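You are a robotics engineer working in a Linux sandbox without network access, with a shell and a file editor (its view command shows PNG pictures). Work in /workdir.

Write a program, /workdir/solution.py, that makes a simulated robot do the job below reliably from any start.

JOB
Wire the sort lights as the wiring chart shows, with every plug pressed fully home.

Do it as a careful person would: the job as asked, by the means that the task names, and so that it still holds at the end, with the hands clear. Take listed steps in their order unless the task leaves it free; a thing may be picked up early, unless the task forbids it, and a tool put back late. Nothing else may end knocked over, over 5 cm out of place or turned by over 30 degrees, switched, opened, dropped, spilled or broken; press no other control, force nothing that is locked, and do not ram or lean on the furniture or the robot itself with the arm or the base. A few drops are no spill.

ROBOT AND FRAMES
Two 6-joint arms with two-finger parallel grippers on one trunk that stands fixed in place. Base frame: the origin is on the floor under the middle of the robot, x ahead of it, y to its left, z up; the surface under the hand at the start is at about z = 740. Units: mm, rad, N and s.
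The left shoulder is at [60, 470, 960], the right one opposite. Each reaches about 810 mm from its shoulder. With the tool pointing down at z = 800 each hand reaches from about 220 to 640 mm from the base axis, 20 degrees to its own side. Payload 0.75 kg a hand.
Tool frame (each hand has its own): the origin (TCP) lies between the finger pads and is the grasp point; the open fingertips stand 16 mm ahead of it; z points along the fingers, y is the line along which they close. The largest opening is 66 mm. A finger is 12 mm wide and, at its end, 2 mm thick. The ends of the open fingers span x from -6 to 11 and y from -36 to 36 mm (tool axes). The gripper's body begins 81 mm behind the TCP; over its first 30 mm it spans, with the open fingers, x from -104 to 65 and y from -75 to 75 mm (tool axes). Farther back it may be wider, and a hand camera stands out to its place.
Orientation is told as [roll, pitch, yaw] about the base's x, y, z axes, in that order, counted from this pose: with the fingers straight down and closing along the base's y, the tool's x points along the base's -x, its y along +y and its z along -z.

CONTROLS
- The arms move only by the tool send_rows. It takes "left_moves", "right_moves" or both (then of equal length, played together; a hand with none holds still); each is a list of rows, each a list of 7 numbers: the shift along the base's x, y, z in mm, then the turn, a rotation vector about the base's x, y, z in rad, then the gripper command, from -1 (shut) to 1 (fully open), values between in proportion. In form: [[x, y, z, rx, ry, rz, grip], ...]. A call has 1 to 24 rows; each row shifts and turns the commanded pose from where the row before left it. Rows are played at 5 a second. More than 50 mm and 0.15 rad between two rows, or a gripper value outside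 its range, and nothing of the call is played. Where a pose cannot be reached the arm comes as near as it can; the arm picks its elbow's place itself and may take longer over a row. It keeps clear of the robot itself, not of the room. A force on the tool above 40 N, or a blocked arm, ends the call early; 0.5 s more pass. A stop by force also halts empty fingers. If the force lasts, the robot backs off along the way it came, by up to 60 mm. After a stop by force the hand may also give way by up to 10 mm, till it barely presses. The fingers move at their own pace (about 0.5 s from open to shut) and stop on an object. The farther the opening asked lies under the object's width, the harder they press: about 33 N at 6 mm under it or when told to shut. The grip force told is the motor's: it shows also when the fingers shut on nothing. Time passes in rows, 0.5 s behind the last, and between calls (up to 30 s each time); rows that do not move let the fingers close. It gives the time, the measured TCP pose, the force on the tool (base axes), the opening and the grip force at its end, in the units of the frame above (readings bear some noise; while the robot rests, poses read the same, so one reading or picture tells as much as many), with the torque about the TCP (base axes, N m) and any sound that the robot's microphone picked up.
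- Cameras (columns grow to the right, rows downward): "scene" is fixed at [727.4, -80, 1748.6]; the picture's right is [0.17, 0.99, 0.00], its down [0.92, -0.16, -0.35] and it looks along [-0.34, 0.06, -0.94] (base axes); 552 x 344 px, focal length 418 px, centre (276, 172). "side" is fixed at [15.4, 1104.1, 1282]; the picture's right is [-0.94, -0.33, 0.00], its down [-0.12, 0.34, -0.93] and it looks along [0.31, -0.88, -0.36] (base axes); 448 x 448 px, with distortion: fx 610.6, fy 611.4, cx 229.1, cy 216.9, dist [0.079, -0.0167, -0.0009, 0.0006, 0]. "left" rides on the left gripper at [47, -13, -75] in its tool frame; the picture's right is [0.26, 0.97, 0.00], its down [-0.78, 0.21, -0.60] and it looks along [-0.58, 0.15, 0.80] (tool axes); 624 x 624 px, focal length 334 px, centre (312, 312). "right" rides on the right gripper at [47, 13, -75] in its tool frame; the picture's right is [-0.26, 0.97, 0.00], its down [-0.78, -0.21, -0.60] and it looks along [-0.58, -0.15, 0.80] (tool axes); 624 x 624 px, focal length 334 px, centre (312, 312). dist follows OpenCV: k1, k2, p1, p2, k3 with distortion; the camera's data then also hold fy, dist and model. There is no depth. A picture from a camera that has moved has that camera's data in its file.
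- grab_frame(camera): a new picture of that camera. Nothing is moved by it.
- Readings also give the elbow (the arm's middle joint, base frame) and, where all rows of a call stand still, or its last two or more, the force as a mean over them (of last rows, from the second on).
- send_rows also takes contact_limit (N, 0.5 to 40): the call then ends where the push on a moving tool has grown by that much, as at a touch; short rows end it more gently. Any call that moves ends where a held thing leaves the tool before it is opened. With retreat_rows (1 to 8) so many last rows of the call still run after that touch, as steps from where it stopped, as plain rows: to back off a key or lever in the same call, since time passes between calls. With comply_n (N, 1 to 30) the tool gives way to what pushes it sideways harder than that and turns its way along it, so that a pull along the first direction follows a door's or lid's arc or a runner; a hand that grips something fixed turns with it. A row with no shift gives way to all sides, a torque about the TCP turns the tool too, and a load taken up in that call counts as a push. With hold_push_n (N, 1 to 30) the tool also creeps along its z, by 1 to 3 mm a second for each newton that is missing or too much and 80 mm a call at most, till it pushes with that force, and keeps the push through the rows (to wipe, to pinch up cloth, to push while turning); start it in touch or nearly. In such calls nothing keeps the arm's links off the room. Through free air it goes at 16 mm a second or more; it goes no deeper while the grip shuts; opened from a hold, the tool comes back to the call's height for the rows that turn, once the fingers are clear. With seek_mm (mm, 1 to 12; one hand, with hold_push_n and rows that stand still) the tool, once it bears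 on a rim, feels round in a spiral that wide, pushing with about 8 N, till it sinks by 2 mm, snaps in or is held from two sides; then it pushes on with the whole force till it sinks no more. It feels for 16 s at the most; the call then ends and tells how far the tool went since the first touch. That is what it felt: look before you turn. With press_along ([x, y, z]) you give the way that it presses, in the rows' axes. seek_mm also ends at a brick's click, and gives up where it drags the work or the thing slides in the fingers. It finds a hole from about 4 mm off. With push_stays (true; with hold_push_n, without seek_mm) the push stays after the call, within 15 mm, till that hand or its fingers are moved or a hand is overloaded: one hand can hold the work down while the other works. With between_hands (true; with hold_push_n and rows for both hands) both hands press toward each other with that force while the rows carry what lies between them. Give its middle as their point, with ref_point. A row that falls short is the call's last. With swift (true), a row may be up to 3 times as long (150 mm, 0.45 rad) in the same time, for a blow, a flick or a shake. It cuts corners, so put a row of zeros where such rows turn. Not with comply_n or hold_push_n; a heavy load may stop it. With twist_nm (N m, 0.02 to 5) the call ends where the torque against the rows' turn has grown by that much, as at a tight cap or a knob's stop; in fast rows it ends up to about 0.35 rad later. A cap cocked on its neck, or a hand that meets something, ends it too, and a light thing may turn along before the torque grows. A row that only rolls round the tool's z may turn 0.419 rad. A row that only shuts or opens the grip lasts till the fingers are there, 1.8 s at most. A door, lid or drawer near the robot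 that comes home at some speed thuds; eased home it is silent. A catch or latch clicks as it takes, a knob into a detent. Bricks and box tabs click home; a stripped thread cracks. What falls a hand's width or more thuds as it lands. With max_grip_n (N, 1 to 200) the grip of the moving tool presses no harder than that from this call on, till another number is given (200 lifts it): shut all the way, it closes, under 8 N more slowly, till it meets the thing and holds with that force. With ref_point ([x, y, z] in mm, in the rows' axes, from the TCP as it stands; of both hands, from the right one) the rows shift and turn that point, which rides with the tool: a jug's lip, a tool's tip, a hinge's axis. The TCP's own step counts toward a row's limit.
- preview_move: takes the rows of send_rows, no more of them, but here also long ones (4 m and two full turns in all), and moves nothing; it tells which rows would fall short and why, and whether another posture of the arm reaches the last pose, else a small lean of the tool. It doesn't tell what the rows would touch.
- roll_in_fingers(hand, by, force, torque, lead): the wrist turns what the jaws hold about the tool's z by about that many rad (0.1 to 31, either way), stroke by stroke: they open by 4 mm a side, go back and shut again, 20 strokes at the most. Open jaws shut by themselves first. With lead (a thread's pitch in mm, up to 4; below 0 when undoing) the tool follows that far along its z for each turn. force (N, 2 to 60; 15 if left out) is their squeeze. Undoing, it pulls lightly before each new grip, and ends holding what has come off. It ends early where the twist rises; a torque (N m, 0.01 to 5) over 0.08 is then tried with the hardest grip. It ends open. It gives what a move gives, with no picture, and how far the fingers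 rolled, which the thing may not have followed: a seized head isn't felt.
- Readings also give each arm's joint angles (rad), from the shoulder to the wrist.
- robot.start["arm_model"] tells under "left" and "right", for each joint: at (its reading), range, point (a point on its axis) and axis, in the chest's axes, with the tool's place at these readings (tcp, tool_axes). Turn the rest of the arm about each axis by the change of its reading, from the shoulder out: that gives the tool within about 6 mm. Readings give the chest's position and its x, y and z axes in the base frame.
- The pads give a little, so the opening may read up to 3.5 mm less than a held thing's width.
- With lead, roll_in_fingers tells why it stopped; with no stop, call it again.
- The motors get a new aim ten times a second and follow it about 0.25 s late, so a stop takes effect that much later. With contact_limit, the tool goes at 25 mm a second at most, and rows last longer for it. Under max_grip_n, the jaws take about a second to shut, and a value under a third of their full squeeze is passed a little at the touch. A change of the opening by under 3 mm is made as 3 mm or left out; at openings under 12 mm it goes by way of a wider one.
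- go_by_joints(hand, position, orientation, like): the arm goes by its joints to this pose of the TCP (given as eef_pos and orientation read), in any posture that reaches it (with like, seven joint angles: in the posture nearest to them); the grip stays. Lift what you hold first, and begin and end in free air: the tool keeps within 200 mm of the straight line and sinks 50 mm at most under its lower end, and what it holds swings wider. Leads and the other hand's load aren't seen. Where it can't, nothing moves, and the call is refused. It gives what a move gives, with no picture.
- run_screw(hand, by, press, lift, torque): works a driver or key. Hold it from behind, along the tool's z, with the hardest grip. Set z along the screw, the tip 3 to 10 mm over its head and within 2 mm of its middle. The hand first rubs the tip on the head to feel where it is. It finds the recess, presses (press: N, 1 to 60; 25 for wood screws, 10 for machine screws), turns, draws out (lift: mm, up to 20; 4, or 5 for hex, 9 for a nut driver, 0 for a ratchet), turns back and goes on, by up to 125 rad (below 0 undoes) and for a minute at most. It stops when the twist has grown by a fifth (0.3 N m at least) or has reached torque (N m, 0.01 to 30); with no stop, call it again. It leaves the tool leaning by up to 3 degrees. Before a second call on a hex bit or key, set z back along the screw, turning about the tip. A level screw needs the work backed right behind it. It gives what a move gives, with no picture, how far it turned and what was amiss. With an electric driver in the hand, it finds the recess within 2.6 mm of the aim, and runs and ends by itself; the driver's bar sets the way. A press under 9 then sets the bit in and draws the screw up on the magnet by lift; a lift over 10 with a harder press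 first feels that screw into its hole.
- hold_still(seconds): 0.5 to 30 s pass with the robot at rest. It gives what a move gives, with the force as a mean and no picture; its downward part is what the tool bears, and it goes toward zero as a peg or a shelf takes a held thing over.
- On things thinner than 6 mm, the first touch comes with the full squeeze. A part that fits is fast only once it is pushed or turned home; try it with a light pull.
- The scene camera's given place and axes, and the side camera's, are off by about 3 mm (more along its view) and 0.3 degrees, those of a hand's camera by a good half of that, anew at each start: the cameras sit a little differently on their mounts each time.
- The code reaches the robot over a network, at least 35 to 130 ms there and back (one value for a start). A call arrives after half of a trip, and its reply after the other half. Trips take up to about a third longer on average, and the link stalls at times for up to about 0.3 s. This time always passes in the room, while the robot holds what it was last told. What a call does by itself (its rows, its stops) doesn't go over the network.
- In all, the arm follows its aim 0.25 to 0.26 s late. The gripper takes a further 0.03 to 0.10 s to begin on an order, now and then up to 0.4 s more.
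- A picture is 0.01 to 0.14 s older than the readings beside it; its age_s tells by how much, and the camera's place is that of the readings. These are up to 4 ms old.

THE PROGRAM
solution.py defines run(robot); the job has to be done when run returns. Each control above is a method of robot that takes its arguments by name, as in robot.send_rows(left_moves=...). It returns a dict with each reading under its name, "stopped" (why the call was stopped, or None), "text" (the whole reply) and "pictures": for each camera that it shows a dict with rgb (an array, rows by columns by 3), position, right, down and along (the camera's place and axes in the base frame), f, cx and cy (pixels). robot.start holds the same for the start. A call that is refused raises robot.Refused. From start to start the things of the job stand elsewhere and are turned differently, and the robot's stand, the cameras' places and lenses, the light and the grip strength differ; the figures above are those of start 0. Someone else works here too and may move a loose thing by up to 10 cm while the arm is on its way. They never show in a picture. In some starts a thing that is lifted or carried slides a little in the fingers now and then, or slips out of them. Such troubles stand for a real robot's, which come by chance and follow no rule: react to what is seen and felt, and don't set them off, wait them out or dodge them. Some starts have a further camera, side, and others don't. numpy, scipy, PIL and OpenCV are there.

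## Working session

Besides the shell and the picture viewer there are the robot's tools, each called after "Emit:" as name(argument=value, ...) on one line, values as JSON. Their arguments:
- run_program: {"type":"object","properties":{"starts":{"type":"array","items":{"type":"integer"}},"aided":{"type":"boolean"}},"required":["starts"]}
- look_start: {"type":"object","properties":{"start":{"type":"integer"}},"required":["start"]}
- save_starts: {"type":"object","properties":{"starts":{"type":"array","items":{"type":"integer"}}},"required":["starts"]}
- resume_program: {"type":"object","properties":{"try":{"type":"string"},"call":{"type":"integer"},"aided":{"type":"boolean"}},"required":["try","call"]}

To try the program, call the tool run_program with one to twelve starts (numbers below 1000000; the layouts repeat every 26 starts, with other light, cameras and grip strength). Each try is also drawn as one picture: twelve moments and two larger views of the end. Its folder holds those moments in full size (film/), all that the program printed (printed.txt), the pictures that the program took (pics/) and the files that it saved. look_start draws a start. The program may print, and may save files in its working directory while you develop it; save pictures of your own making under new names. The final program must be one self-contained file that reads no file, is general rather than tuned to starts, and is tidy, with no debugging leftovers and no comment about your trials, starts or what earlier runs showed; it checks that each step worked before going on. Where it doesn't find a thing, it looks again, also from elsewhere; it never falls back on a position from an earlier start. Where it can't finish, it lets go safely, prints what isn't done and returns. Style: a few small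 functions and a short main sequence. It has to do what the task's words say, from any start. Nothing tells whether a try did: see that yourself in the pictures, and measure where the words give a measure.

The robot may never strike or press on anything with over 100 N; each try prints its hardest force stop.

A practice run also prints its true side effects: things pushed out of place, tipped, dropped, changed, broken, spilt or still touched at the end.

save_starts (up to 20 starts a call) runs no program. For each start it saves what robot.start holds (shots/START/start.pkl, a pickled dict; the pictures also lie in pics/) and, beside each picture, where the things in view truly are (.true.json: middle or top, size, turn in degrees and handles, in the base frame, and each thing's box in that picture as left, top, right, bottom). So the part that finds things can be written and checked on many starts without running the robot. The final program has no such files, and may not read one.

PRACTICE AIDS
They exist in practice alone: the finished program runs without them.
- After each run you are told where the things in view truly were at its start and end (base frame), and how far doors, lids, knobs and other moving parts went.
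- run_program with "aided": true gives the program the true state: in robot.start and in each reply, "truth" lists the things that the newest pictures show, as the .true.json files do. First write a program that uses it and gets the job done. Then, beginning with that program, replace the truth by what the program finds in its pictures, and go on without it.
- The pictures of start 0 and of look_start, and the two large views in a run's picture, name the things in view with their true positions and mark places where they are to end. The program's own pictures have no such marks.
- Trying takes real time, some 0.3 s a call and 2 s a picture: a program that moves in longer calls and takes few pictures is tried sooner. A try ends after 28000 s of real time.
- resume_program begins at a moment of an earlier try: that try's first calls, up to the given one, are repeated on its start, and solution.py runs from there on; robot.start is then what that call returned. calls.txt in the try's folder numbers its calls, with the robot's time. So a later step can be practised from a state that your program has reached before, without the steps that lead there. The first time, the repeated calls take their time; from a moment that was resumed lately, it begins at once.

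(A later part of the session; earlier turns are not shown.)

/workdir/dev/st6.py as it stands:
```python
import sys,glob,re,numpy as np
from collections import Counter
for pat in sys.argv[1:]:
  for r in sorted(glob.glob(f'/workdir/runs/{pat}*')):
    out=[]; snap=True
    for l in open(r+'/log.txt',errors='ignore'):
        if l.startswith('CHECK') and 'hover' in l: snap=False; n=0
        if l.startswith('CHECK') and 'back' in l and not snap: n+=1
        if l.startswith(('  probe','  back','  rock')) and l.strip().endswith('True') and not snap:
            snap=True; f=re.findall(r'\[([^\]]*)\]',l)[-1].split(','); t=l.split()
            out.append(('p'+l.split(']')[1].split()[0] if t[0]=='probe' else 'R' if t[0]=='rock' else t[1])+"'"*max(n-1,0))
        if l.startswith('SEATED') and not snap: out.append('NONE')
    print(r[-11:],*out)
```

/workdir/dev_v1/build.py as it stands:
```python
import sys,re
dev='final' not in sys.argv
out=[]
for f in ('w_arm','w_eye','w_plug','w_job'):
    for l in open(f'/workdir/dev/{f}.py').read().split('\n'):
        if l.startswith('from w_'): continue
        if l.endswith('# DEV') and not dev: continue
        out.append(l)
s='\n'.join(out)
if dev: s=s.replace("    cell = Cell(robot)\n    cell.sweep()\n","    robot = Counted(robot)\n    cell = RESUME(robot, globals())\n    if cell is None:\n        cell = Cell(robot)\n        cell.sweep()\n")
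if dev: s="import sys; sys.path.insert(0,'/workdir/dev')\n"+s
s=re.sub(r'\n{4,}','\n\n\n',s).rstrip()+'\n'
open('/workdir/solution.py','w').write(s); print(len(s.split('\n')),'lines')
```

Emit:
run_program(starts=[52,53,54,55,56,57,58,59,60,61])

```text
start 52: the program ran to its end; ended at 1127 s after 1015 calls; force stops 0; side effects: none; picture: runs/030_start52/film.png
truly, at the start (base frame, mm): power lead middle [345.0, 251.0, 743.0]; power plug middle [450.0, 263.0, 746.0], turned -98.0 degrees; power plug middle [443.0, 211.0, 746.0], turned -98.0 degrees; scanner lead middle [327.0, -27.0, 743.0]; scanner plug middle [425.0, 13.0, 746.0], turned -82.0 degrees; scanner plug middle [432.0, -39.0, 746.0], turned -82.0 degrees; link lead middle [302.0, 339.0, 743.0]; link plug middle [408.0, 353.0, 747.0], turned -96.0 degrees; link plug middle [403.0, 302.0, 747.0], turned -96.0 degrees; link lead middle [323.0, 94.0, 743.0]; link plug middle [420.0, 139.0, 747.0], turned -79.0 degrees; link plug middle [430.0, 88.0, 747.0], turned -79.0 degrees; link lead middle [288.0, -156.0, 745.0]; link plug middle [379.0, -95.0, 747.0], turned -70.0 degrees; link plug middle [395.0, -153.0, 750.0], turned -72.0 degrees; link lead middle [366.0, -184.0, 743.0]
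truly, at the end (base frame, mm): power lead middle [584.0, 285.0, 880.0]; power plug middle [555.0, 192.0, 796.0], turned 90.0 degrees; power plug middle [556.0, 370.0, 797.0], turned 90.0 degrees; scanner lead middle [589.0, 214.0, 854.0]; scanner plug middle [555.0, 143.0, 797.0], turned 90.0 degrees; scanner plug middle [555.0, 280.0, 797.0], turned -90.0 degrees; link lead middle [558.0, 10.0, 818.0]; link plug middle [555.0, 22.0, 794.0], turned 90.0 degrees; link plug middle [555.0, 92.0, 794.0], turned -90.0 degrees; link lead middle [543.0, -9.0, 804.0]; link plug middle [555.0, -76.0, 794.0], turned -90.0 degrees; link plug middle [555.0, -22.0, 794.0], turned 90.0 degrees; link lead middle [608.0, -163.0, 866.0]; link plug middle [555.0, -174.0, 794.0], turned 90.0 degrees; link plug middle [555.0, -120.0, 794.0], turned 90.0 degrees; link lead middle [551.0, -234.0, 793.0]
C OUT - D IN: this hand cannot bring the plug to its socket as it holds it
C OUT - D IN: this hand cannot bring the plug to its socket as it holds it
C OUT - D IN: this hand cannot bring the plug to its socket as it holds it
C OUT - D IN: the arm has not arrived
A OUT - B IN: the plug does not find the socket B IN
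A OUT - B IN: this hand cannot bring the plug to its socket as it holds it
All leads are wired, and their plugs pressed home.

start 53: the program ran to its end; ended at 1033 s after 945 calls; force stops 0; side effects: none; picture: runs/030_start53/film.png
truly, at the start (base frame, mm): power lead middle [326.0, 208.0, 743.0]; power plug middle [429.0, 230.0, 746.0], turned -92.0 degrees; power plug middle [428.0, 178.0, 746.0], turned -92.0 degrees; scanner lead middle [266.0, -38.0, 743.0]; scanner plug middle [341.0, 36.0, 747.0], turned -59.0 degrees; scanner plug middle [367.0, -9.0, 746.0], turned -60.0 degrees; link lead middle [303.0, 370.0, 743.0]; link plug middle [404.0, 333.0, 747.0], turned -124.0 degrees; link plug middle [375.0, 290.0, 747.0], turned -124.0 degrees; link lead middle [310.0, 43.0, 743.0]; link plug middle [407.0, 91.0, 747.0], turned -77.0 degrees; link plug middle [418.0, 40.0, 747.0], turned -77.0 degrees; link lead middle [246.0, -187.0, 743.0]; link plug middle [321.0, -110.0, 747.0], turned -58.0 degrees; link plug middle [349.0, -154.0, 747.0], turned -58.0 degrees; link lead middle [321.0, -250.0, 743.0]
truly, at the end (base frame, mm): power lead middle [496.0, 265.0, 834.0]; power plug middle [505.0, 192.0, 796.0], turned 89.0 degrees; power plug middle [505.0, 370.0, 796.0], turned 89.0 degrees; scanner lead middle [535.0, 211.0, 859.0]; scanner plug middle [505.0, 143.0, 797.0], turned 90.0 degrees; scanner plug middle [506.0, 280.0, 797.0], turned -90.0 degrees; link lead middle [551.0, 71.0, 874.0]; link plug middle [505.0, 22.0, 794.0], turned 90.0 degrees; link plug middle [505.0, 92.0, 794.0], turned 90.0 degrees; link lead middle [492.0, -58.0, 800.0]; link plug middle [505.0, -76.0, 794.0], turned 90.0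 degrees; link plug middle [505.0, -22.0, 794.0], turned 92.0 degrees; link lead middle [556.0, -135.0, 861.0]; link plug middle [505.0, -174.0, 794.0], turned 90.0 degrees; link plug middle [505.0, -120.0, 794.0], turned 90.0 degrees; link lead middle [558.0, -264.0, 851.0]
D OUT - BUZZER IN: this hand cannot bring the plug to its socket as it holds it
CONTROLLER OUT - A IN: this hand cannot bring the plug to its socket as it holds it
SCANNER DATA - CONTROLLER DATA: the arm has not arrived
All leads are wired, and their plugs pressed home.

start 54: the program ran to its end; ended at 1109 s after 1001 calls; force stops 0; side effects: none; picture: runs/030_start54/film.png
truly, at the start (base frame, mm): power lead middle [346.0, 219.0, 743.0]; power plug middle [440.0, 267.0, 746.0], turned -77.0 degrees; power plug middle [452.0, 216.0, 746.0], turned -77.0 degrees; scanner lead middle [342.0, 43.0, 743.0]; scanner plug middle [439.0, 84.0, 746.0], turned -81.0 degrees; scanner plug middle [446.0, 33.0, 746.0], turned -81.0 degrees; link lead middle [271.0, 313.0, 743.0]; link plug middle [378.0, 328.0, 747.0], turned -96.0 degrees; link plug middle [372.0, 276.0, 747.0], turned -96.0 degrees; link lead middle [373.0, 140.0, 743.0]; link plug middle [474.0, 176.0, 747.0], turned -84.0 degrees; link plug middle [479.0, 124.0, 747.0], turned -84.0 degrees; link lead middle [359.0, -106.0, 743.0]; link plug middle [452.0, -51.0, 747.0], turned -73.0 degrees; link plug middle [467.0, -101.0, 747.0], turned -73.0 degrees; link lead middle [353.0, -242.0, 743.0]
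truly, at the end (base frame, mm): power lead middle [554.0, 312.0, 853.0]; power plug middle [555.0, 242.0, 796.0], turned 89.0 degrees; power plug middle [555.0, 420.0, 796.0], turned 89.0 degrees; scanner lead middle [537.0, 241.0, 803.0]; scanner plug middle [555.0, 192.0, 797.0], turned 90.0 degrees; scanner plug middle [556.0, 330.0, 797.0], turned -91.0 degrees; link lead middle [535.0, 81.0, 794.0]; link plug middle [555.0, 72.0, 794.0], turned 90.0 degrees; link plug middle [555.0, 141.0, 794.0], turned -90.0 degrees; link lead middle [549.0, -45.0, 820.0]; link plug middle [555.0, -26.0, 794.0], turned 90.0 degrees; link plug middle [555.0, 28.0, 794.0], turned 89.0 degrees; link lead middle [575.0, -45.0, 832.0]; link plug middle [555.0, -124.0, 794.0], turned 90.0 degrees; link plug middle [555.0, -70.0, 794.0], turned 90.0 degrees; link lead middle [592.0, -161.0, 863.0]
B OUT - C IN: the plug does not find the socket C IN
A OUT - B IN: the arm has not arrived
CONTROLLER OUT - A IN: this hand cannot bring the plug to its socket as it holds it
SCANNER DATA - CONTROLLER DATA: this hand cannot bring the plug to its socket as it holds it
All leads are wired, and their plugs pressed home.

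start 55: the program ran to its end; ended at 884 s after 791 calls; force stops 0; side effects: none; picture: runs/030_start55/film.png
truly, at the start (base frame, mm): power lead middle [291.0, 275.0, 744.0]; power plug middle [388.0, 320.0, 746.0], turned -79.0 degrees; power plug middle [395.0, 268.0, 747.0], turned -77.0 degrees; scanner lead middle [321.0, 68.0, 743.0]; scanner plug middle [424.0, 49.0, 746.0], turned -115.0 degrees; scanner plug middle [402.0, 1.0, 746.0], turned -115.0 degrees; link lead middle [296.0, 407.0, 743.0]; link plug middle [397.0, 444.0, 747.0], turned -84.0 degrees; link plug middle [403.0, 392.0, 747.0], turned -84.0 degrees; link lead middle [327.0, 226.0, 743.0]; link plug middle [427.0, 186.0, 747.0], turned -125.0 degrees; link plug middle [396.0, 144.0, 747.0], turned -125.0 degrees; link lead middle [266.0, -60.0, 743.0]; link plug middle [372.0, -77.0, 747.0], turned -113.0 degrees; link plug middle [351.0, -125.0, 747.0], turned -113.0 degrees; link lead middle [272.0, -185.0, 743.0]
truly, at the end (base frame, mm): power lead middle [497.0, 314.0, 832.0]; power plug middle [505.0, 242.0, 796.0], turned 92.0 degrees; power plug middle [505.0, 420.0, 796.0], turned 90.0 degrees; scanner lead middle [535.0, 266.0, 866.0]; scanner plug middle [505.0, 192.0, 797.0], turned 90.0 degrees; scanner plug middle [506.0, 330.0, 797.0], turned -90.0 degrees; link lead middle [518.0, 78.0, 820.0]; link plug middle [505.0, 72.0, 794.0], turned 90.0 degrees; link plug middle [505.0, 142.0, 794.0], turned -90.0 degrees; link lead middle [497.0, -49.0, 815.0]; link plug middle [505.0, -26.0, 794.0], turned 90.0 degrees; link plug middle [505.0, 28.0, 794.0], turned 90.0 degrees; link lead middle [538.0, -51.0, 838.0]; link plug middle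 [505.0, -124.0, 794.0], turned 90.0 degrees; link plug middle [505.0, -71.0, 794.0], turned 90.0 degrees; link lead middle [548.0, -212.0, 877.0]
All leads are wired, and their plugs pressed home.

start 56: the program ran to its end; ended at 1398 s after 1153 calls; force stops 0; side effects: none; picture: runs/030_start56/film.png
truly, at the start (base frame, mm): power lead middle [356.0, 330.0, 743.0]; power plug middle [461.0, 340.0, 746.0], turned -99.0 degrees; power plug middle [453.0, 289.0, 746.0], turned -99.0 degrees; scanner lead middle [327.0, 59.0, 743.0]; scanner plug middle [403.0, 132.0, 746.0], turned -60.0 degrees; scanner plug middle [429.0, 87.0, 746.0], turned -60.0 degrees; link lead middle [326.0, 438.0, 743.0]; link plug middle [433.0, 449.0, 747.0], turned -98.0 degrees; link plug middle [425.0, 398.0, 747.0], turned -98.0 degrees; link lead middle [376.0, 168.0, 743.0]; link plug middle [470.0, 218.0, 747.0], turned -73.0 degrees; link plug middle [485.0, 168.0, 747.0], turned -73.0 degrees; link lead middle [328.0, -38.0, 744.0]; link plug middle [427.0, 4.0, 747.0], turned -81.0 degrees; link plug middle [435.0, -47.0, 747.0], turned -81.0 degrees; link lead middle [264.0, -78.0, 743.0]
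truly, at the end (base frame, mm): power lead middle [545.0, 363.0, 827.0]; power plug middle [555.0, 292.0, 796.0], turned 88.0 degrees; power plug middle [555.0, 470.0, 796.0], turned 90.0 degrees; scanner lead middle [539.0, 278.0, 808.0]; scanner plug middle [555.0, 380.0, 797.0], turned 89.0 degrees; scanner plug middle [555.0, 242.0, 797.0], turned 88.0 degrees; link lead middle [614.0, 176.0, 837.0]; link plug middle [555.0, 122.0, 794.0], turned 91.0 degrees; link plug middle [555.0, 192.0, 794.0], turned 91.0 degrees; link lead middle [548.0, -4.0, 823.0]; link plug middle [555.0, 24.0, 794.0], turned 89.0 degrees; link plug middle [555.0, 78.0, 794.0], turned 90.0 degrees; link lead middle [598.0, -32.0, 878.0]; link plug middle [555.0, -74.0, 794.0], turned 90.0 degrees; link plug middle [555.0, -20.0, 794.0], turned 90.0 degrees; link lead middle [569.0, -166.0, 856.0]
C OUT - D IN: this hand cannot bring the plug to its socket as it holds it
C OUT - D IN: this hand cannot bring the plug to its socket as it holds it
C OUT - D IN: this hand cannot bring the plug to its socket as it holds it
C OUT - D IN: this hand cannot bring the plug to its socket as it holds it
C OUT - D IN: this hand cannot bring the plug to its socket as it holds it
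C OUT - D IN: this hand cannot bring the plug to its socket as it holds it
C OUT - D IN: the plug sits badly in the fingers
A OUT - B IN: stopped in row 3 (left hand): the held thing left the tool; the commanded pose is now the measured one
CONTROLLER OUT - A IN: the other end of the lead in A IN is not found
SCANNER DATA - CONTROLLER DATA: this hand cannot bring the plug to its socket as it holds it
All leads are wired, and their plugs pressed home.

start 57: the program ran to its end; ended at 1155 s after 1011 calls; force stops 3, the hardest at 50 N; side effects: none; picture: runs/030_start57/film.png
truly, at the start (base frame, mm): power lead middle [334.0, 372.0, 743.0]; power plug middle [439.0, 372.0, 746.0], turned -104.0 degrees; power plug middle [426.0, 322.0, 746.0], turned -104.0 degrees; scanner lead middle [369.0, 152.0, 743.0]; scanner plug middle [474.0, 138.0, 746.0], turned -112.0 degrees; scanner plug middle [454.0, 90.0, 746.0], turned -112.0 degrees; link lead middle [374.0, 552.0, 743.0]; link plug middle [482.0, 558.0, 747.0], turned -101.0 degrees; link plug middle [472.0, 507.0, 747.0], turned -101.0 degrees; link lead middle [357.0, 249.0, 743.0]; link plug middle [464.0, 261.0, 747.0], turned -97.0 degrees; link plug middle [457.0, 209.0, 747.0], turned -97.0 degrees; link lead middle [333.0, 31.0, 743.0]; link plug middle [440.0, 46.0, 747.0], turned -96.0 degrees; link plug middle [434.0, -6.0, 747.0], turned -96.0 degrees; link lead middle [294.0, -115.0, 743.0]
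truly, at the end (base frame, mm): power lead middle [600.0, 421.0, 856.0]; power plug middle [554.0, 342.0, 797.0], turned 101.0 degrees; power plug middle [555.0, 520.0, 796.0], turned 87.0 degrees; scanner lead middle [536.0, 344.0, 812.0]; scanner plug middle [555.0, 293.0, 797.0], turned 88.0 degrees; scanner plug middle [555.0, 430.0, 797.0], turned 88.0 degrees; link lead middle [566.0, 156.0, 853.0]; link plug middle [555.0, 172.0, 794.0], turned 90.0 degrees; link plug middle [555.0, 242.0, 794.0], turned 89.0 degrees; link lead middle [605.0, 118.0, 871.0]; link plug middle [555.0, 74.0, 794.0], turned 90.0 degrees; link plug middle [555.0, 128.0, 794.0], turned 90.0 degrees; link lead middle [592.0, -20.0, 881.0]; link plug middle [555.0, -24.0, 794.0], turned 90.0 degrees; link plug middle [555.0, 30.0, 794.0], turned 90.0 degrees; link lead middle [579.0, -56.0, 866.0]
B OUT - C IN: this hand cannot bring the plug to its socket as it holds it
B OUT - C IN: this hand cannot bring the plug to its socket as it holds it
B OUT - C IN: this hand cannot bring the plug to its socket as it holds it
pressing in CONTROLLER DC: stopped in row 2 (left hand): the force on the tool passed its limit at 41 N (the readings are from after the stop); the commanded pose is now the measured one
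pressing in CONTROLLER DC: stopped in row 2 (left hand): the force on the tool passed its limit at 49 N (the readings are from after the stop); the commanded pose is now the measured one
pressing in CONTROLLER DC: stopped in row 2 (left hand): the force on the tool passed its limit at 50 N (the readings are from after the stop); the commanded pose is now the measured one
All leads are wired, and their plugs pressed home.

start 58: the program ran to its end; ended at 856 s after 760 calls; force stops 1, the hardest at 43 N; side effects: none; picture: runs/030_start58/film.png
truly, at the start (base frame, mm): power lead middle [307.0, 336.0, 743.0]; power plug middle [410.0, 358.0, 746.0], turned -92.0 degrees; power plug middle [409.0, 306.0, 746.0], turned -92.0 degrees; scanner lead middle [249.0, 160.0, 743.0]; scanner plug middle [351.0, 135.0, 746.0], turned -118.0 degrees; scanner plug middle [327.0, 89.0, 746.0], turned -118.0 degrees; link lead middle [310.0, 415.0, 743.0]; link plug middle [395.0, 482.0, 747.0], turned -65.0 degrees; link plug middle [416.0, 435.0, 747.0], turned -65.0 degrees; link lead middle [265.0, 220.0, 745.0]; link plug middle [367.0, 257.0, 747.0], turned -83.0 degrees; link plug middle [371.0, 204.0, 747.0], turned -83.0 degrees; link lead middle [279.0, -15.0, 743.0]; link plug middle [380.0, 23.0, 747.0], turned -84.0 degrees; link plug middle [386.0, -29.0, 747.0], turned -84.0 degrees; link lead middle [306.0, -175.0, 743.0]
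truly, at the end (base frame, mm): power lead middle [496.0, 365.0, 833.0]; power plug middle [505.0, 292.0, 796.0], turned 87.0 degrees; power plug middle [506.0, 470.0, 797.0], turned 89.0 degrees; scanner lead middle [548.0, 317.0, 875.0]; scanner plug middle [505.0, 242.0, 797.0], turned 90.0 degrees; scanner plug middle [506.0, 380.0, 797.0], turned 90.0 degrees; link lead middle [495.0, 162.0, 796.0]; link plug middle [505.0, 122.0, 794.0], turned 91.0 degrees; link plug middle [505.0, 192.0, 794.0], turned -90.0 degrees; link lead middle [541.0, 67.0, 884.0]; link plug middle [505.0, 24.0, 794.0], turned 90.0 degrees; link plug middle [505.0, 78.0, 794.0], turned 90.0 degrees; link lead middle [556.0, -25.0, 849.0]; link plug middle [505.0, -74.0, 794.0], turned 90.0 degrees; link plug middle [505.0, -21.0, 794.0], turned 90.0 degrees; link lead middle [529.0, -93.0, 836.0]
pressing in B OUT: stopped in row 2 (right hand): the force on the tool passed its limit at 43 N (the readings are from after the stop); the commanded pose is now the measured one
All leads are wired, and their plugs pressed home.

start 59: the program ran to its end; ended at 1058 s after 875 calls; force stops 1, the hardest at 43 N; side effects: none; picture: runs/030_start59/film.png
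truly, at the start (base frame, mm): power lead middle [327.0, 93.0, 743.0]; power plug middle [385.0, 161.0, 746.0], turned -69.0 degrees; power plug middle [442.0, 128.0, 746.0], turned -64.0 degrees; scanner lead middle [297.0, -39.0, 743.0]; scanner plug middle [398.0, -12.0, 746.0], turned -89.0 degrees; scanner plug middle [399.0, -64.0, 746.0], turned -89.0 degrees; link lead middle [293.0, 311.0, 743.0]; link plug middle [400.0, 301.0, 747.0], turned -109.0 degrees; link plug middle [383.0, 252.0, 747.0], turned -109.0 degrees; link lead middle [347.0, 89.0, 747.0]; link plug middle [457.0, 84.0, 748.0], turned -106.0 degrees; link plug middle [437.0, 32.0, 747.0], turned -104.0 degrees; link lead middle [327.0, -156.0, 743.0]; link plug middle [432.0, -132.0, 747.0], turned -91.0 degrees; link plug middle [431.0, -184.0, 747.0], turned -91.0 degrees; link lead middle [282.0, -237.0, 743.0]
truly, at the end (base frame, mm): power lead middle [549.0, 209.0, 848.0]; power plug middle [555.0, 142.0, 796.0], turned 89.0 degrees; power plug middle [555.0, 320.0, 796.0], turned 89.0 degrees; scanner lead middle [537.0, 142.0, 802.0]; scanner plug middle [555.0, 92.0, 797.0], turned 90.0 degrees; scanner plug middle [555.0, 230.0, 797.0], turned -91.0 degrees; link lead middle [596.0, -12.0, 877.0]; link plug middle [555.0, -28.0, 794.0], turned 90.0 degrees; link plug middle [555.0, 42.0, 794.0], turned 90.0 degrees; link lead middle [549.0, -104.0, 805.0]; link plug middle [555.0, -126.0, 794.0], turned 89.0 degrees; link plug middle [554.0, -72.0, 794.0], turned 90.0 degrees; link lead middle [604.0, -213.0, 872.0]; link plug middle [555.0, -224.0, 794.0], turned 90.0 degrees; link plug middle [555.0, -169.0, 794.0], turned 90.0 degrees; link lead middle [567.0, -243.0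, 847.0]
pressing in D IN: stopped in row 2 (right hand): the force on the tool passed its limit at 43 N (the readings are from after the stop); the commanded pose is now the measured one
A OUT - B IN: the hand cannot take the plug as it lies
A OUT - B IN: this hand cannot bring the plug to its socket as it holds it
CONTROLLER OUT - A IN: this hand cannot bring the plug to its socket as it holds it
SCANNER DATA - CONTROLLER DATA: this hand cannot bring the plug to its socket as it holds it
All leads are wired, and their plugs pressed home.

start 60: the program ran to its end; ended at 1109 s after 949 calls; force stops 0; side effects: none; picture: runs/030_start60/film.png
truly, at the start (base frame, mm): power lead middle [347.0, 355.0, 744.0]; power plug middle [442.0, 318.0, 746.0], turned -126.0 degrees; power plug middle [420.0, 276.0, 746.0], turned -126.0 degrees; scanner lead middle [333.0, 97.0, 743.0]; scanner plug middle [436.0, 119.0, 746.0], turned -92.0 degrees; scanner plug middle [434.0, 67.0, 746.0], turned -92.0 degrees; link lead middle [366.0, 425.0, 745.0]; link plug middle [467.0, 462.0, 747.0], turned -83.0 degrees; link plug middle [473.0, 411.0, 747.0], turned -83.0 degrees; link lead middle [346.0, 178.0, 743.0]; link plug middle [446.0, 218.0, 747.0], turned -82.0 degrees; link plug middle [453.0, 166.0, 747.0], turned -82.0 degrees; link lead middle [343.0, -7.0, 743.0]; link plug middle [448.0, 17.0, 747.0], turned -91.0 degrees; link plug middle [447.0, -35.0, 747.0], turned -91.0 degrees; link lead middle [300.0, -93.0, 743.0]
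truly, at the end (base frame, mm): power lead middle [561.0, 341.0, 814.0]; power plug middle [555.0, 470.0, 796.0], turned -82.0 degrees; power plug middle [554.0, 292.0, 797.0], turned 2.0 degrees; scanner lead middle [562.0, 275.0, 810.0]; scanner plug middle [555.0, 242.0, 797.0], turned 91.0 degrees; scanner plug middle [555.0, 380.0, 797.0], turned -91.0 degrees; link lead middle [534.0, 131.0, 793.0]; link plug middle [555.0, 122.0, 794.0], turned 90.0 degrees; link plug middle [555.0, 192.0, 794.0], turned -90.0 degrees; link lead middle [572.0, 31.0, 824.0]; link plug middle [554.0, 23.0, 795.0], turned 90.0 degrees; link plug middle [555.0, 78.0, 794.0], turned -90.0 degrees; link lead middle [534.0, -10.0, 803.0]; link plug middle [555.0, -74.0, 794.0], turned 90.0 degrees; link plug middle [555.0, -20.0, 794.0], turned 90.0 degrees; link lead middle [539.0, -127.0, 798.0]
B OUT - C IN: this hand cannot bring the plug to its socket as it holds it
C OUT - D IN: this hand cannot bring the plug to its socket as it holds it
CONTROLLER OUT - A IN: the plug is not where it was seen
CONTROLLER OUT - A IN: the plug is not where it was seen
CONTROLLER OUT - A IN: this hand cannot bring the plug to its socket as it holds it
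SCANNER DATA - CONTROLLER DATA: a finger has come down on something, and has tried to wipe it aside
pressing in CONTROLLER DC: stopped in row 1 (left hand): the held thing left the tool; the commanded pose is now the measured one
pressing in POWER DC: stopped in row 2 (left hand): the held thing left the tool; the commanded pose is now the measured one
All leads are wired, and their plugs pressed home.

start 61: the program ran to its end; ended at 1016 s after 905 calls; force stops 0; side effects: none; picture: runs/030_start61/film.png
truly, at the start (base frame, mm): power lead middle [353.0, 331.0, 743.0]; power plug middle [453.0, 366.0, 746.0], turned -85.0 degrees; power plug middle [458.0, 314.0, 746.0], turned -85.0 degrees; scanner lead middle [364.0, 146.0, 745.0]; scanner plug middle [469.0, 93.0, 746.0], turned -125.0 degrees; scanner plug middle [409.0, 63.0, 746.0], turned -127.0 degrees; link lead middle [320.0, 499.0, 743.0]; link plug middle [423.0, 469.0, 747.0], turned -120.0 degrees; link plug middle [397.0, 424.0, 747.0], turned -120.0 degrees; link lead middle [345.0, 176.0, 744.0]; link plug middle [434.0, 231.0, 747.0], turned -73.0 degrees; link plug middle [455.0, 183.0, 747.0], turned -75.0 degrees; link lead middle [291.0, -9.0, 743.0]; link plug middle [398.0, -14.0, 747.0], turned -107.0 degrees; link plug middle [383.0, -64.0, 747.0], turned -107.0 degrees; link lead middle [328.0, -95.0, 743.0]
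truly, at the end (base frame, mm): power lead middle [544.0, 364.0, 834.0]; power plug middle [555.0, 293.0, 797.0], turned 89.0 degrees; power plug middle [556.0, 470.0, 797.0], turned 89.0 degrees; scanner lead middle [587.0, 314.0, 857.0]; scanner plug middle [555.0, 242.0, 797.0], turned 90.0 degrees; scanner plug middle [555.0, 380.0, 797.0], turned -90.0 degrees; link lead middle [605.0, 168.0, 871.0]; link plug middle [555.0, 122.0, 794.0], turned 90.0 degrees; link plug middle [555.0, 192.0, 794.0], turned 90.0 degrees; link lead middle [529.0, 31.0, 792.0]; link plug middle [555.0, 24.0, 794.0], turned 90.0 degrees; link plug middle [555.0, 78.0, 794.0], turned -90.0 degrees; link lead middle [522.0, -116.0, 794.0]; link plug middle [555.0, -172.0, 794.0], turned -90.0 degrees; link plug middle [555.0, -119.0, 794.0], turned 90.0 degrees; link lead middle [598.0, -32.0, 877.0]
C OUT - D IN: this hand cannot bring the plug to its socket as it holds it
C OUT - D IN: the plug sits badly in the fingers
A OUT - B IN: this hand cannot bring the plug to its socket as it holds it
All leads are wired, and their plugs pressed home.
```

```bash
cd /workdir && python3 dev/st6.py 030 && cat runs/030*/log.txt | grep -a HEARD | sort | uniq -c; grep -a -c "AGAIN" runs/030*/log.txt | tr '\n' ' '; echo; show(){ awk -v pat="$2" '/CHECK.*hover/{buf=""} {buf=buf"\n"$0} $0~pat{print buf; exit}' runs/$1/log.txt | grep -a "probe\|back\|rock\|standing\|SEATED\|TROUBLE\|KEEP\|^held" | cut -c1-130; }; show 030_start60 "SEATED B IN"; grep -a "standing B IN" runs/030_start60/log.txt
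```

```text
030_start52 13 18 22 13 26 7 18 p17 13 18 p14 p14 p14 13
030_start53 p17 13 24 7 7 p17 18 22 13 p14 p19 p17 p17 p17
030_start54 p17 p17 22 13 7 p19 p14 18 7 p17 p17 p14 p17 22
030_start55 18 7 7 7 p17 13 22 p17 22 13 7 p17 18 13
030_start56 p14 22 13 p17 7 22 p14 p11 p17 p14 7 p19 p19 p14 7 7
030_start57 18 18 13 13 28 p17 13 13 13 13 7 p19 7' 13 22
030_start58 7 7 13 7 18 13 18 7 13 p17 18 p19 p17 p17
030_start59 7 18 22 13 R 18 p14 18 7 13 p11 p19 p14 7
030_start60 13 26 18 p14 18 13 p14 7 24 13 7 p17 NONE p14
030_start61 22 7 24 13 p19 13 p14 7 13 13 p17 13 18 p17
      3 HEARD heard: pop
    143 HEARD heard: snap
runs/030_start52/log.txt:0 runs/030_start53/log.txt:0 runs/030_start54/log.txt:0 runs/030_start55/log.txt:0 runs/030_start56/log.txt:0 runs/030_start57/log.txt:1 runs/030_start58/log.txt:0 runs/030_start59/log.txt:0 runs/030_start60/log.txt:1 runs/030_start61/log.txt:0 
KEEP 51 held
held 0.52 [-0.86 0.17 0.73] [0.79 -1.73 -0.09]
  probe [0.000 0.000 0.000] 6 [-1.3 -0.6 -6.4] [0.10 0.40 -0.06] [-6.1, 8.7, 9.8] False
  probe [0.000 0.000 0.000] 11 [-0.8 -0.9 -8.4] [-0.13 0.66 -0.04] [-5.1, 10.1, 16.5] False
  probe [0.000 0.000 0.000] 14 [-0.9 -0.9 -11.3] [-0.53 1.00 0.27] [-0.7, 2.7, 17.6] True
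KEEP 52 stand
standing B IN 0.59 1.00 [-0.10 -0.52 0.09] [-1.37 -0.13 -1.39]
CHECK 386 back 480.50
  back 7 [-1.02 -0.73 -0.72] [-0.7, 0.5, 10.1] 8.00 True
  back 13 [-1.05 -0.78 -1.04] [3.5, -4.4, 17.1] 8.00 True
  back 18 [-0.87 -0.58 -1.37] [-1.3, 1.7, 26.2] 8.00 True
  back 22 [-0.68 -0.29 -1.58] [2.7, -4.3, 28.5] 8.00 True
  back 24 [-0.47 0.04 -1.88] [-3.6, 4.4, 33.4] 8.00 True
  rock [0.0 6.0 0.0] [-0.41 0.10 -1.92] [-4.4, 4.9, 33.5] 8.00 True
KEEP 53 stand
standing B IN 0.65 1.00 [-0.37 -0.40 -0.15] [-1.33 -0.83 -0.65]
SEATED B IN 499.40
standing B IN 0.59 1.00 [-0.10 -0.52 0.09] [-1.37 -0.13 -1.39]
standing B IN 0.65 1.00 [-0.37 -0.40 -0.15] [-1.33 -0.83 -0.65]
standing B IN 0.52 1.00 [-0.15 0.44 0.54] [-2.67 -0.58 -2.74]
```

```bash
cd /workdir && show(){ awk -v pat="$2" '/CHECK.*hover/{buf=""} {buf=buf"\n"$0} $0~pat{print buf; exit}' runs/$1/log.txt | grep -a "probe\|back\|rock\|standing\|SEATED\|TROUBLE\|KEEP\|^held" | cut -c1-110; }; show 030_start57 "SEATED CONTROLLER DC"; grep -a "standing CONTROLLER DC" runs/030_start57/log.txt | tail -n 2
```

```text
KEEP 87 held
held 0.33 [1.29 0.76 -0.36] [0.03 -2.25 -0.03]
  probe [0.000 0.000 0.000] 6 [0.78 -0.55 -2.23] [0.128 0.224 -0.064] [1.0, 1.4, 9.4] False
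  probe [0.000 0.000 0.000] 11 [0.69 -0.12 -4.73] [-0.46 0.09 0.33] [1.6, 0.6, 12.1] False
  probe [0.000 0.000 0.000] 14 [1.1 -0.2 -5.8] [-1.00 0.04 0.67] [-1.0, 0.2, 16.3] False
  probe [0.000 0.000 0.000] 17 [1.0 -0.0 -6.9] [-1.48 0.21 0.72] [-0.1, 1.7, 21.4] False
  probe [0.000 0.000 0.000] 19 [1.0 -0.3 -7.7] [-2.04 0.37 0.92] [-0.3, 1.6, 23.3] False
KEEP 88 stand
standing CONTROLLER DC 0.36 0.87 [-1.17 0.69 4.31] [-0.43 -3.68 -1.01]
CHECK 716 back 849.70
  back 7 [0.72 -0.37 -0.69] [2.4, -0.5, 8.4] 8.10 False
  back 13 [0.74 -0.20 -1.18] [1.5, -1.6, 17.4] 8.10 False
  back 18 [0.05 0.22 -1.94] [2.1, -0.6, 23.6] 8.10 False
TROUBLE in press stopped in row 2 (left hand): the force on the tool passed its limit at 41 N (the readings ar
KEEP 89 stand
standing CONTROLLER DC 0.33 0.99 [-1.60 0.65 3.59] [0.0 -6.4 -3.0]
CHECK 728 back 861.50
  back 7 [-0.71 -0.33 -1.44] [3.6, -2.5, 9.1] 8.40 True
  back 13 [-0.78 -0.25 -1.94] [1.8, -1.3, 17.8] 8.40 True
  back 18 [-1.37 0.31 -2.48] [2.5, 0.2, 22.5] 8.40 True
  back 22 [-1.39 0.33 -3.02] [4.0, -2.3, 28.6] 8.40 True
  back 24 [-1.11 0.46 -3.22] [1.0, -0.7, 32.8] 8.40 True
  rock [0.0 6.0 0.0] [-1.12 0.65 -3.14] [-0.1, 0.1, 32.0] 8.40 True
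KEEP 90 stand
standing CONTROLLER DC 0.33 1.00 [0.92 -0.86 4.76] [-0.15 1.93 0.75]
CHECK 744 back 877.10
  back 7 [-0.73 0.26 -2.19] [1.5, -0.8, 8.4] 8.70 True
  back 13 [-0.72 -0.29 -3.08] [1.3, -0.8, 18.9] 8.70 True
  back 18 [-1.65 -0.38 -3.74] [-2.9, 1.7, 25.8] 8.70 True
  back 22 [-2.31 -0.99 -4.60] [-1.8, 0.5, 30.1] 8.70 True
  back 24 [-1.97 -1.24 -4.72] [3.1, -2.8, 34.1] 8.70 True
  rock [0.0 6.0 0.0] [-1.94 -1.21 -4.63] [-1.9, 1.4, 33.8] 8.70 True
KEEP 91 stand
standing CONTROLLER DC 0.37 1.00 [0.58 -1.03 4.04] [-0.29 1.46 1.89]
CHECK 760 back 893.10
  back 7 [0.54 -0.27 -1.18] [0.8, 0.1, 8.7] 7.80 True
  back 13 [0.08 -0.03 -2.38] [0.2, 1.8, 17.9] 7.80 True
  back 18 [0.04 -0.10 -2.82] [1.5, -0.5, 23.7] 7.80 True
  back 22 [-0.59 -0.25 -4.16] [1.5, 0.7, 26.2] 7.80 True
  back 24 [-0.56 -0.07 -3.99] [1.3, 1.1, 32.6] 7.80 True
  rock [0.0 6.0 0.0] [-0.55 -0.30 -3.94] [2.3, 1.2, 31.0] 7.80 True
KEEP 92 stand
standing CONTROLLER DC 0.31 1.00 [0.92 -0.73 4.10] [-0.47 2.17 0.88]
SEATED CONTROLLER DC 908.20 PROUD
standing CONTROLLER DC 0.65 1.00 [-0.1 1.6 7.8] [-6.3 -0.3 3.2]
standing CONTROLLER DC 0.55 0.88 [-0.228 -0.117 -0.287] [-1.73 -0.61 1.82]
```

```bash
cd /workdir; ls; ls dev; wc -l dev/w_*.py; cat dev/build.py
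```

```text
dev
dev_v1
dev_v2
dev_v3
dev_v4
pics
runs
shots
solution.py
start0
__pycache__
a.png
ba.pkl
base.py
build.py
c0.py
cal.pkl
cal0.py
cal1.py
dev_err.py
devlog.py
e1.py
e2.py
e3.py
ed.py
exp.py
k.py
kin.py
m0.png
m1.png
m2.png
mont.py
near2.npy
ortho.py
p.py
plot.py
reg.pkl
resume.txt
rowfit0.py
s.sh
st2.py
st3.py
st4.py
st5.py
st6.py
t_c.py
t_cal.py
t_chart.py
t_col.py
t_flip.py
t_h.py
t_held.py
t_keep.py
t_lay.py
t_len.py
t_near.py
t_near2.py
t_q.py
t_reach.py
t_reg.py
t_row.py
t_smoke.py
t_spot.py
t_spot2.py
t_stand.py
v.py
w_arm.py
w_cell.py
w_eye.py
w_job.py
w_plug.py
  229 dev/w_arm.py
  174 dev/w_cell.py
  211 dev/w_eye.py
  660 dev/w_job.py
  213 dev/w_plug.py
 1487 total
import sys,re
dev='final' not in sys.argv
out=[]
for f in ('w_arm','w_eye','w_plug','w_cell','w_job'):
    for l in open(f'/workdir/dev/{f}.py').read().split('\n'):
        if l.startswith('from w_'): continue
        if l.endswith('# DEV') and not dev: continue
        out.append(l)
s='\n'.join(out)
if dev: s=s.replace("    cell = Cell(robot)\n    survey_bench(cell)\n","    robot = Counted(robot)\n    cell = RESUME(robot, globals())\n    if cell is None:\n        cell = Cell(robot)\n        survey_bench(cell)\n")
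if dev: s="import sys; sys.path.insert(0,'/workdir/dev')\n"+s
s=re.sub(r'\n{4,}','\n\n\n',s).rstrip()+'\n'
open('/workdir/solution.py','w').write(s); print(len(s.split('\n')),'lines')
```

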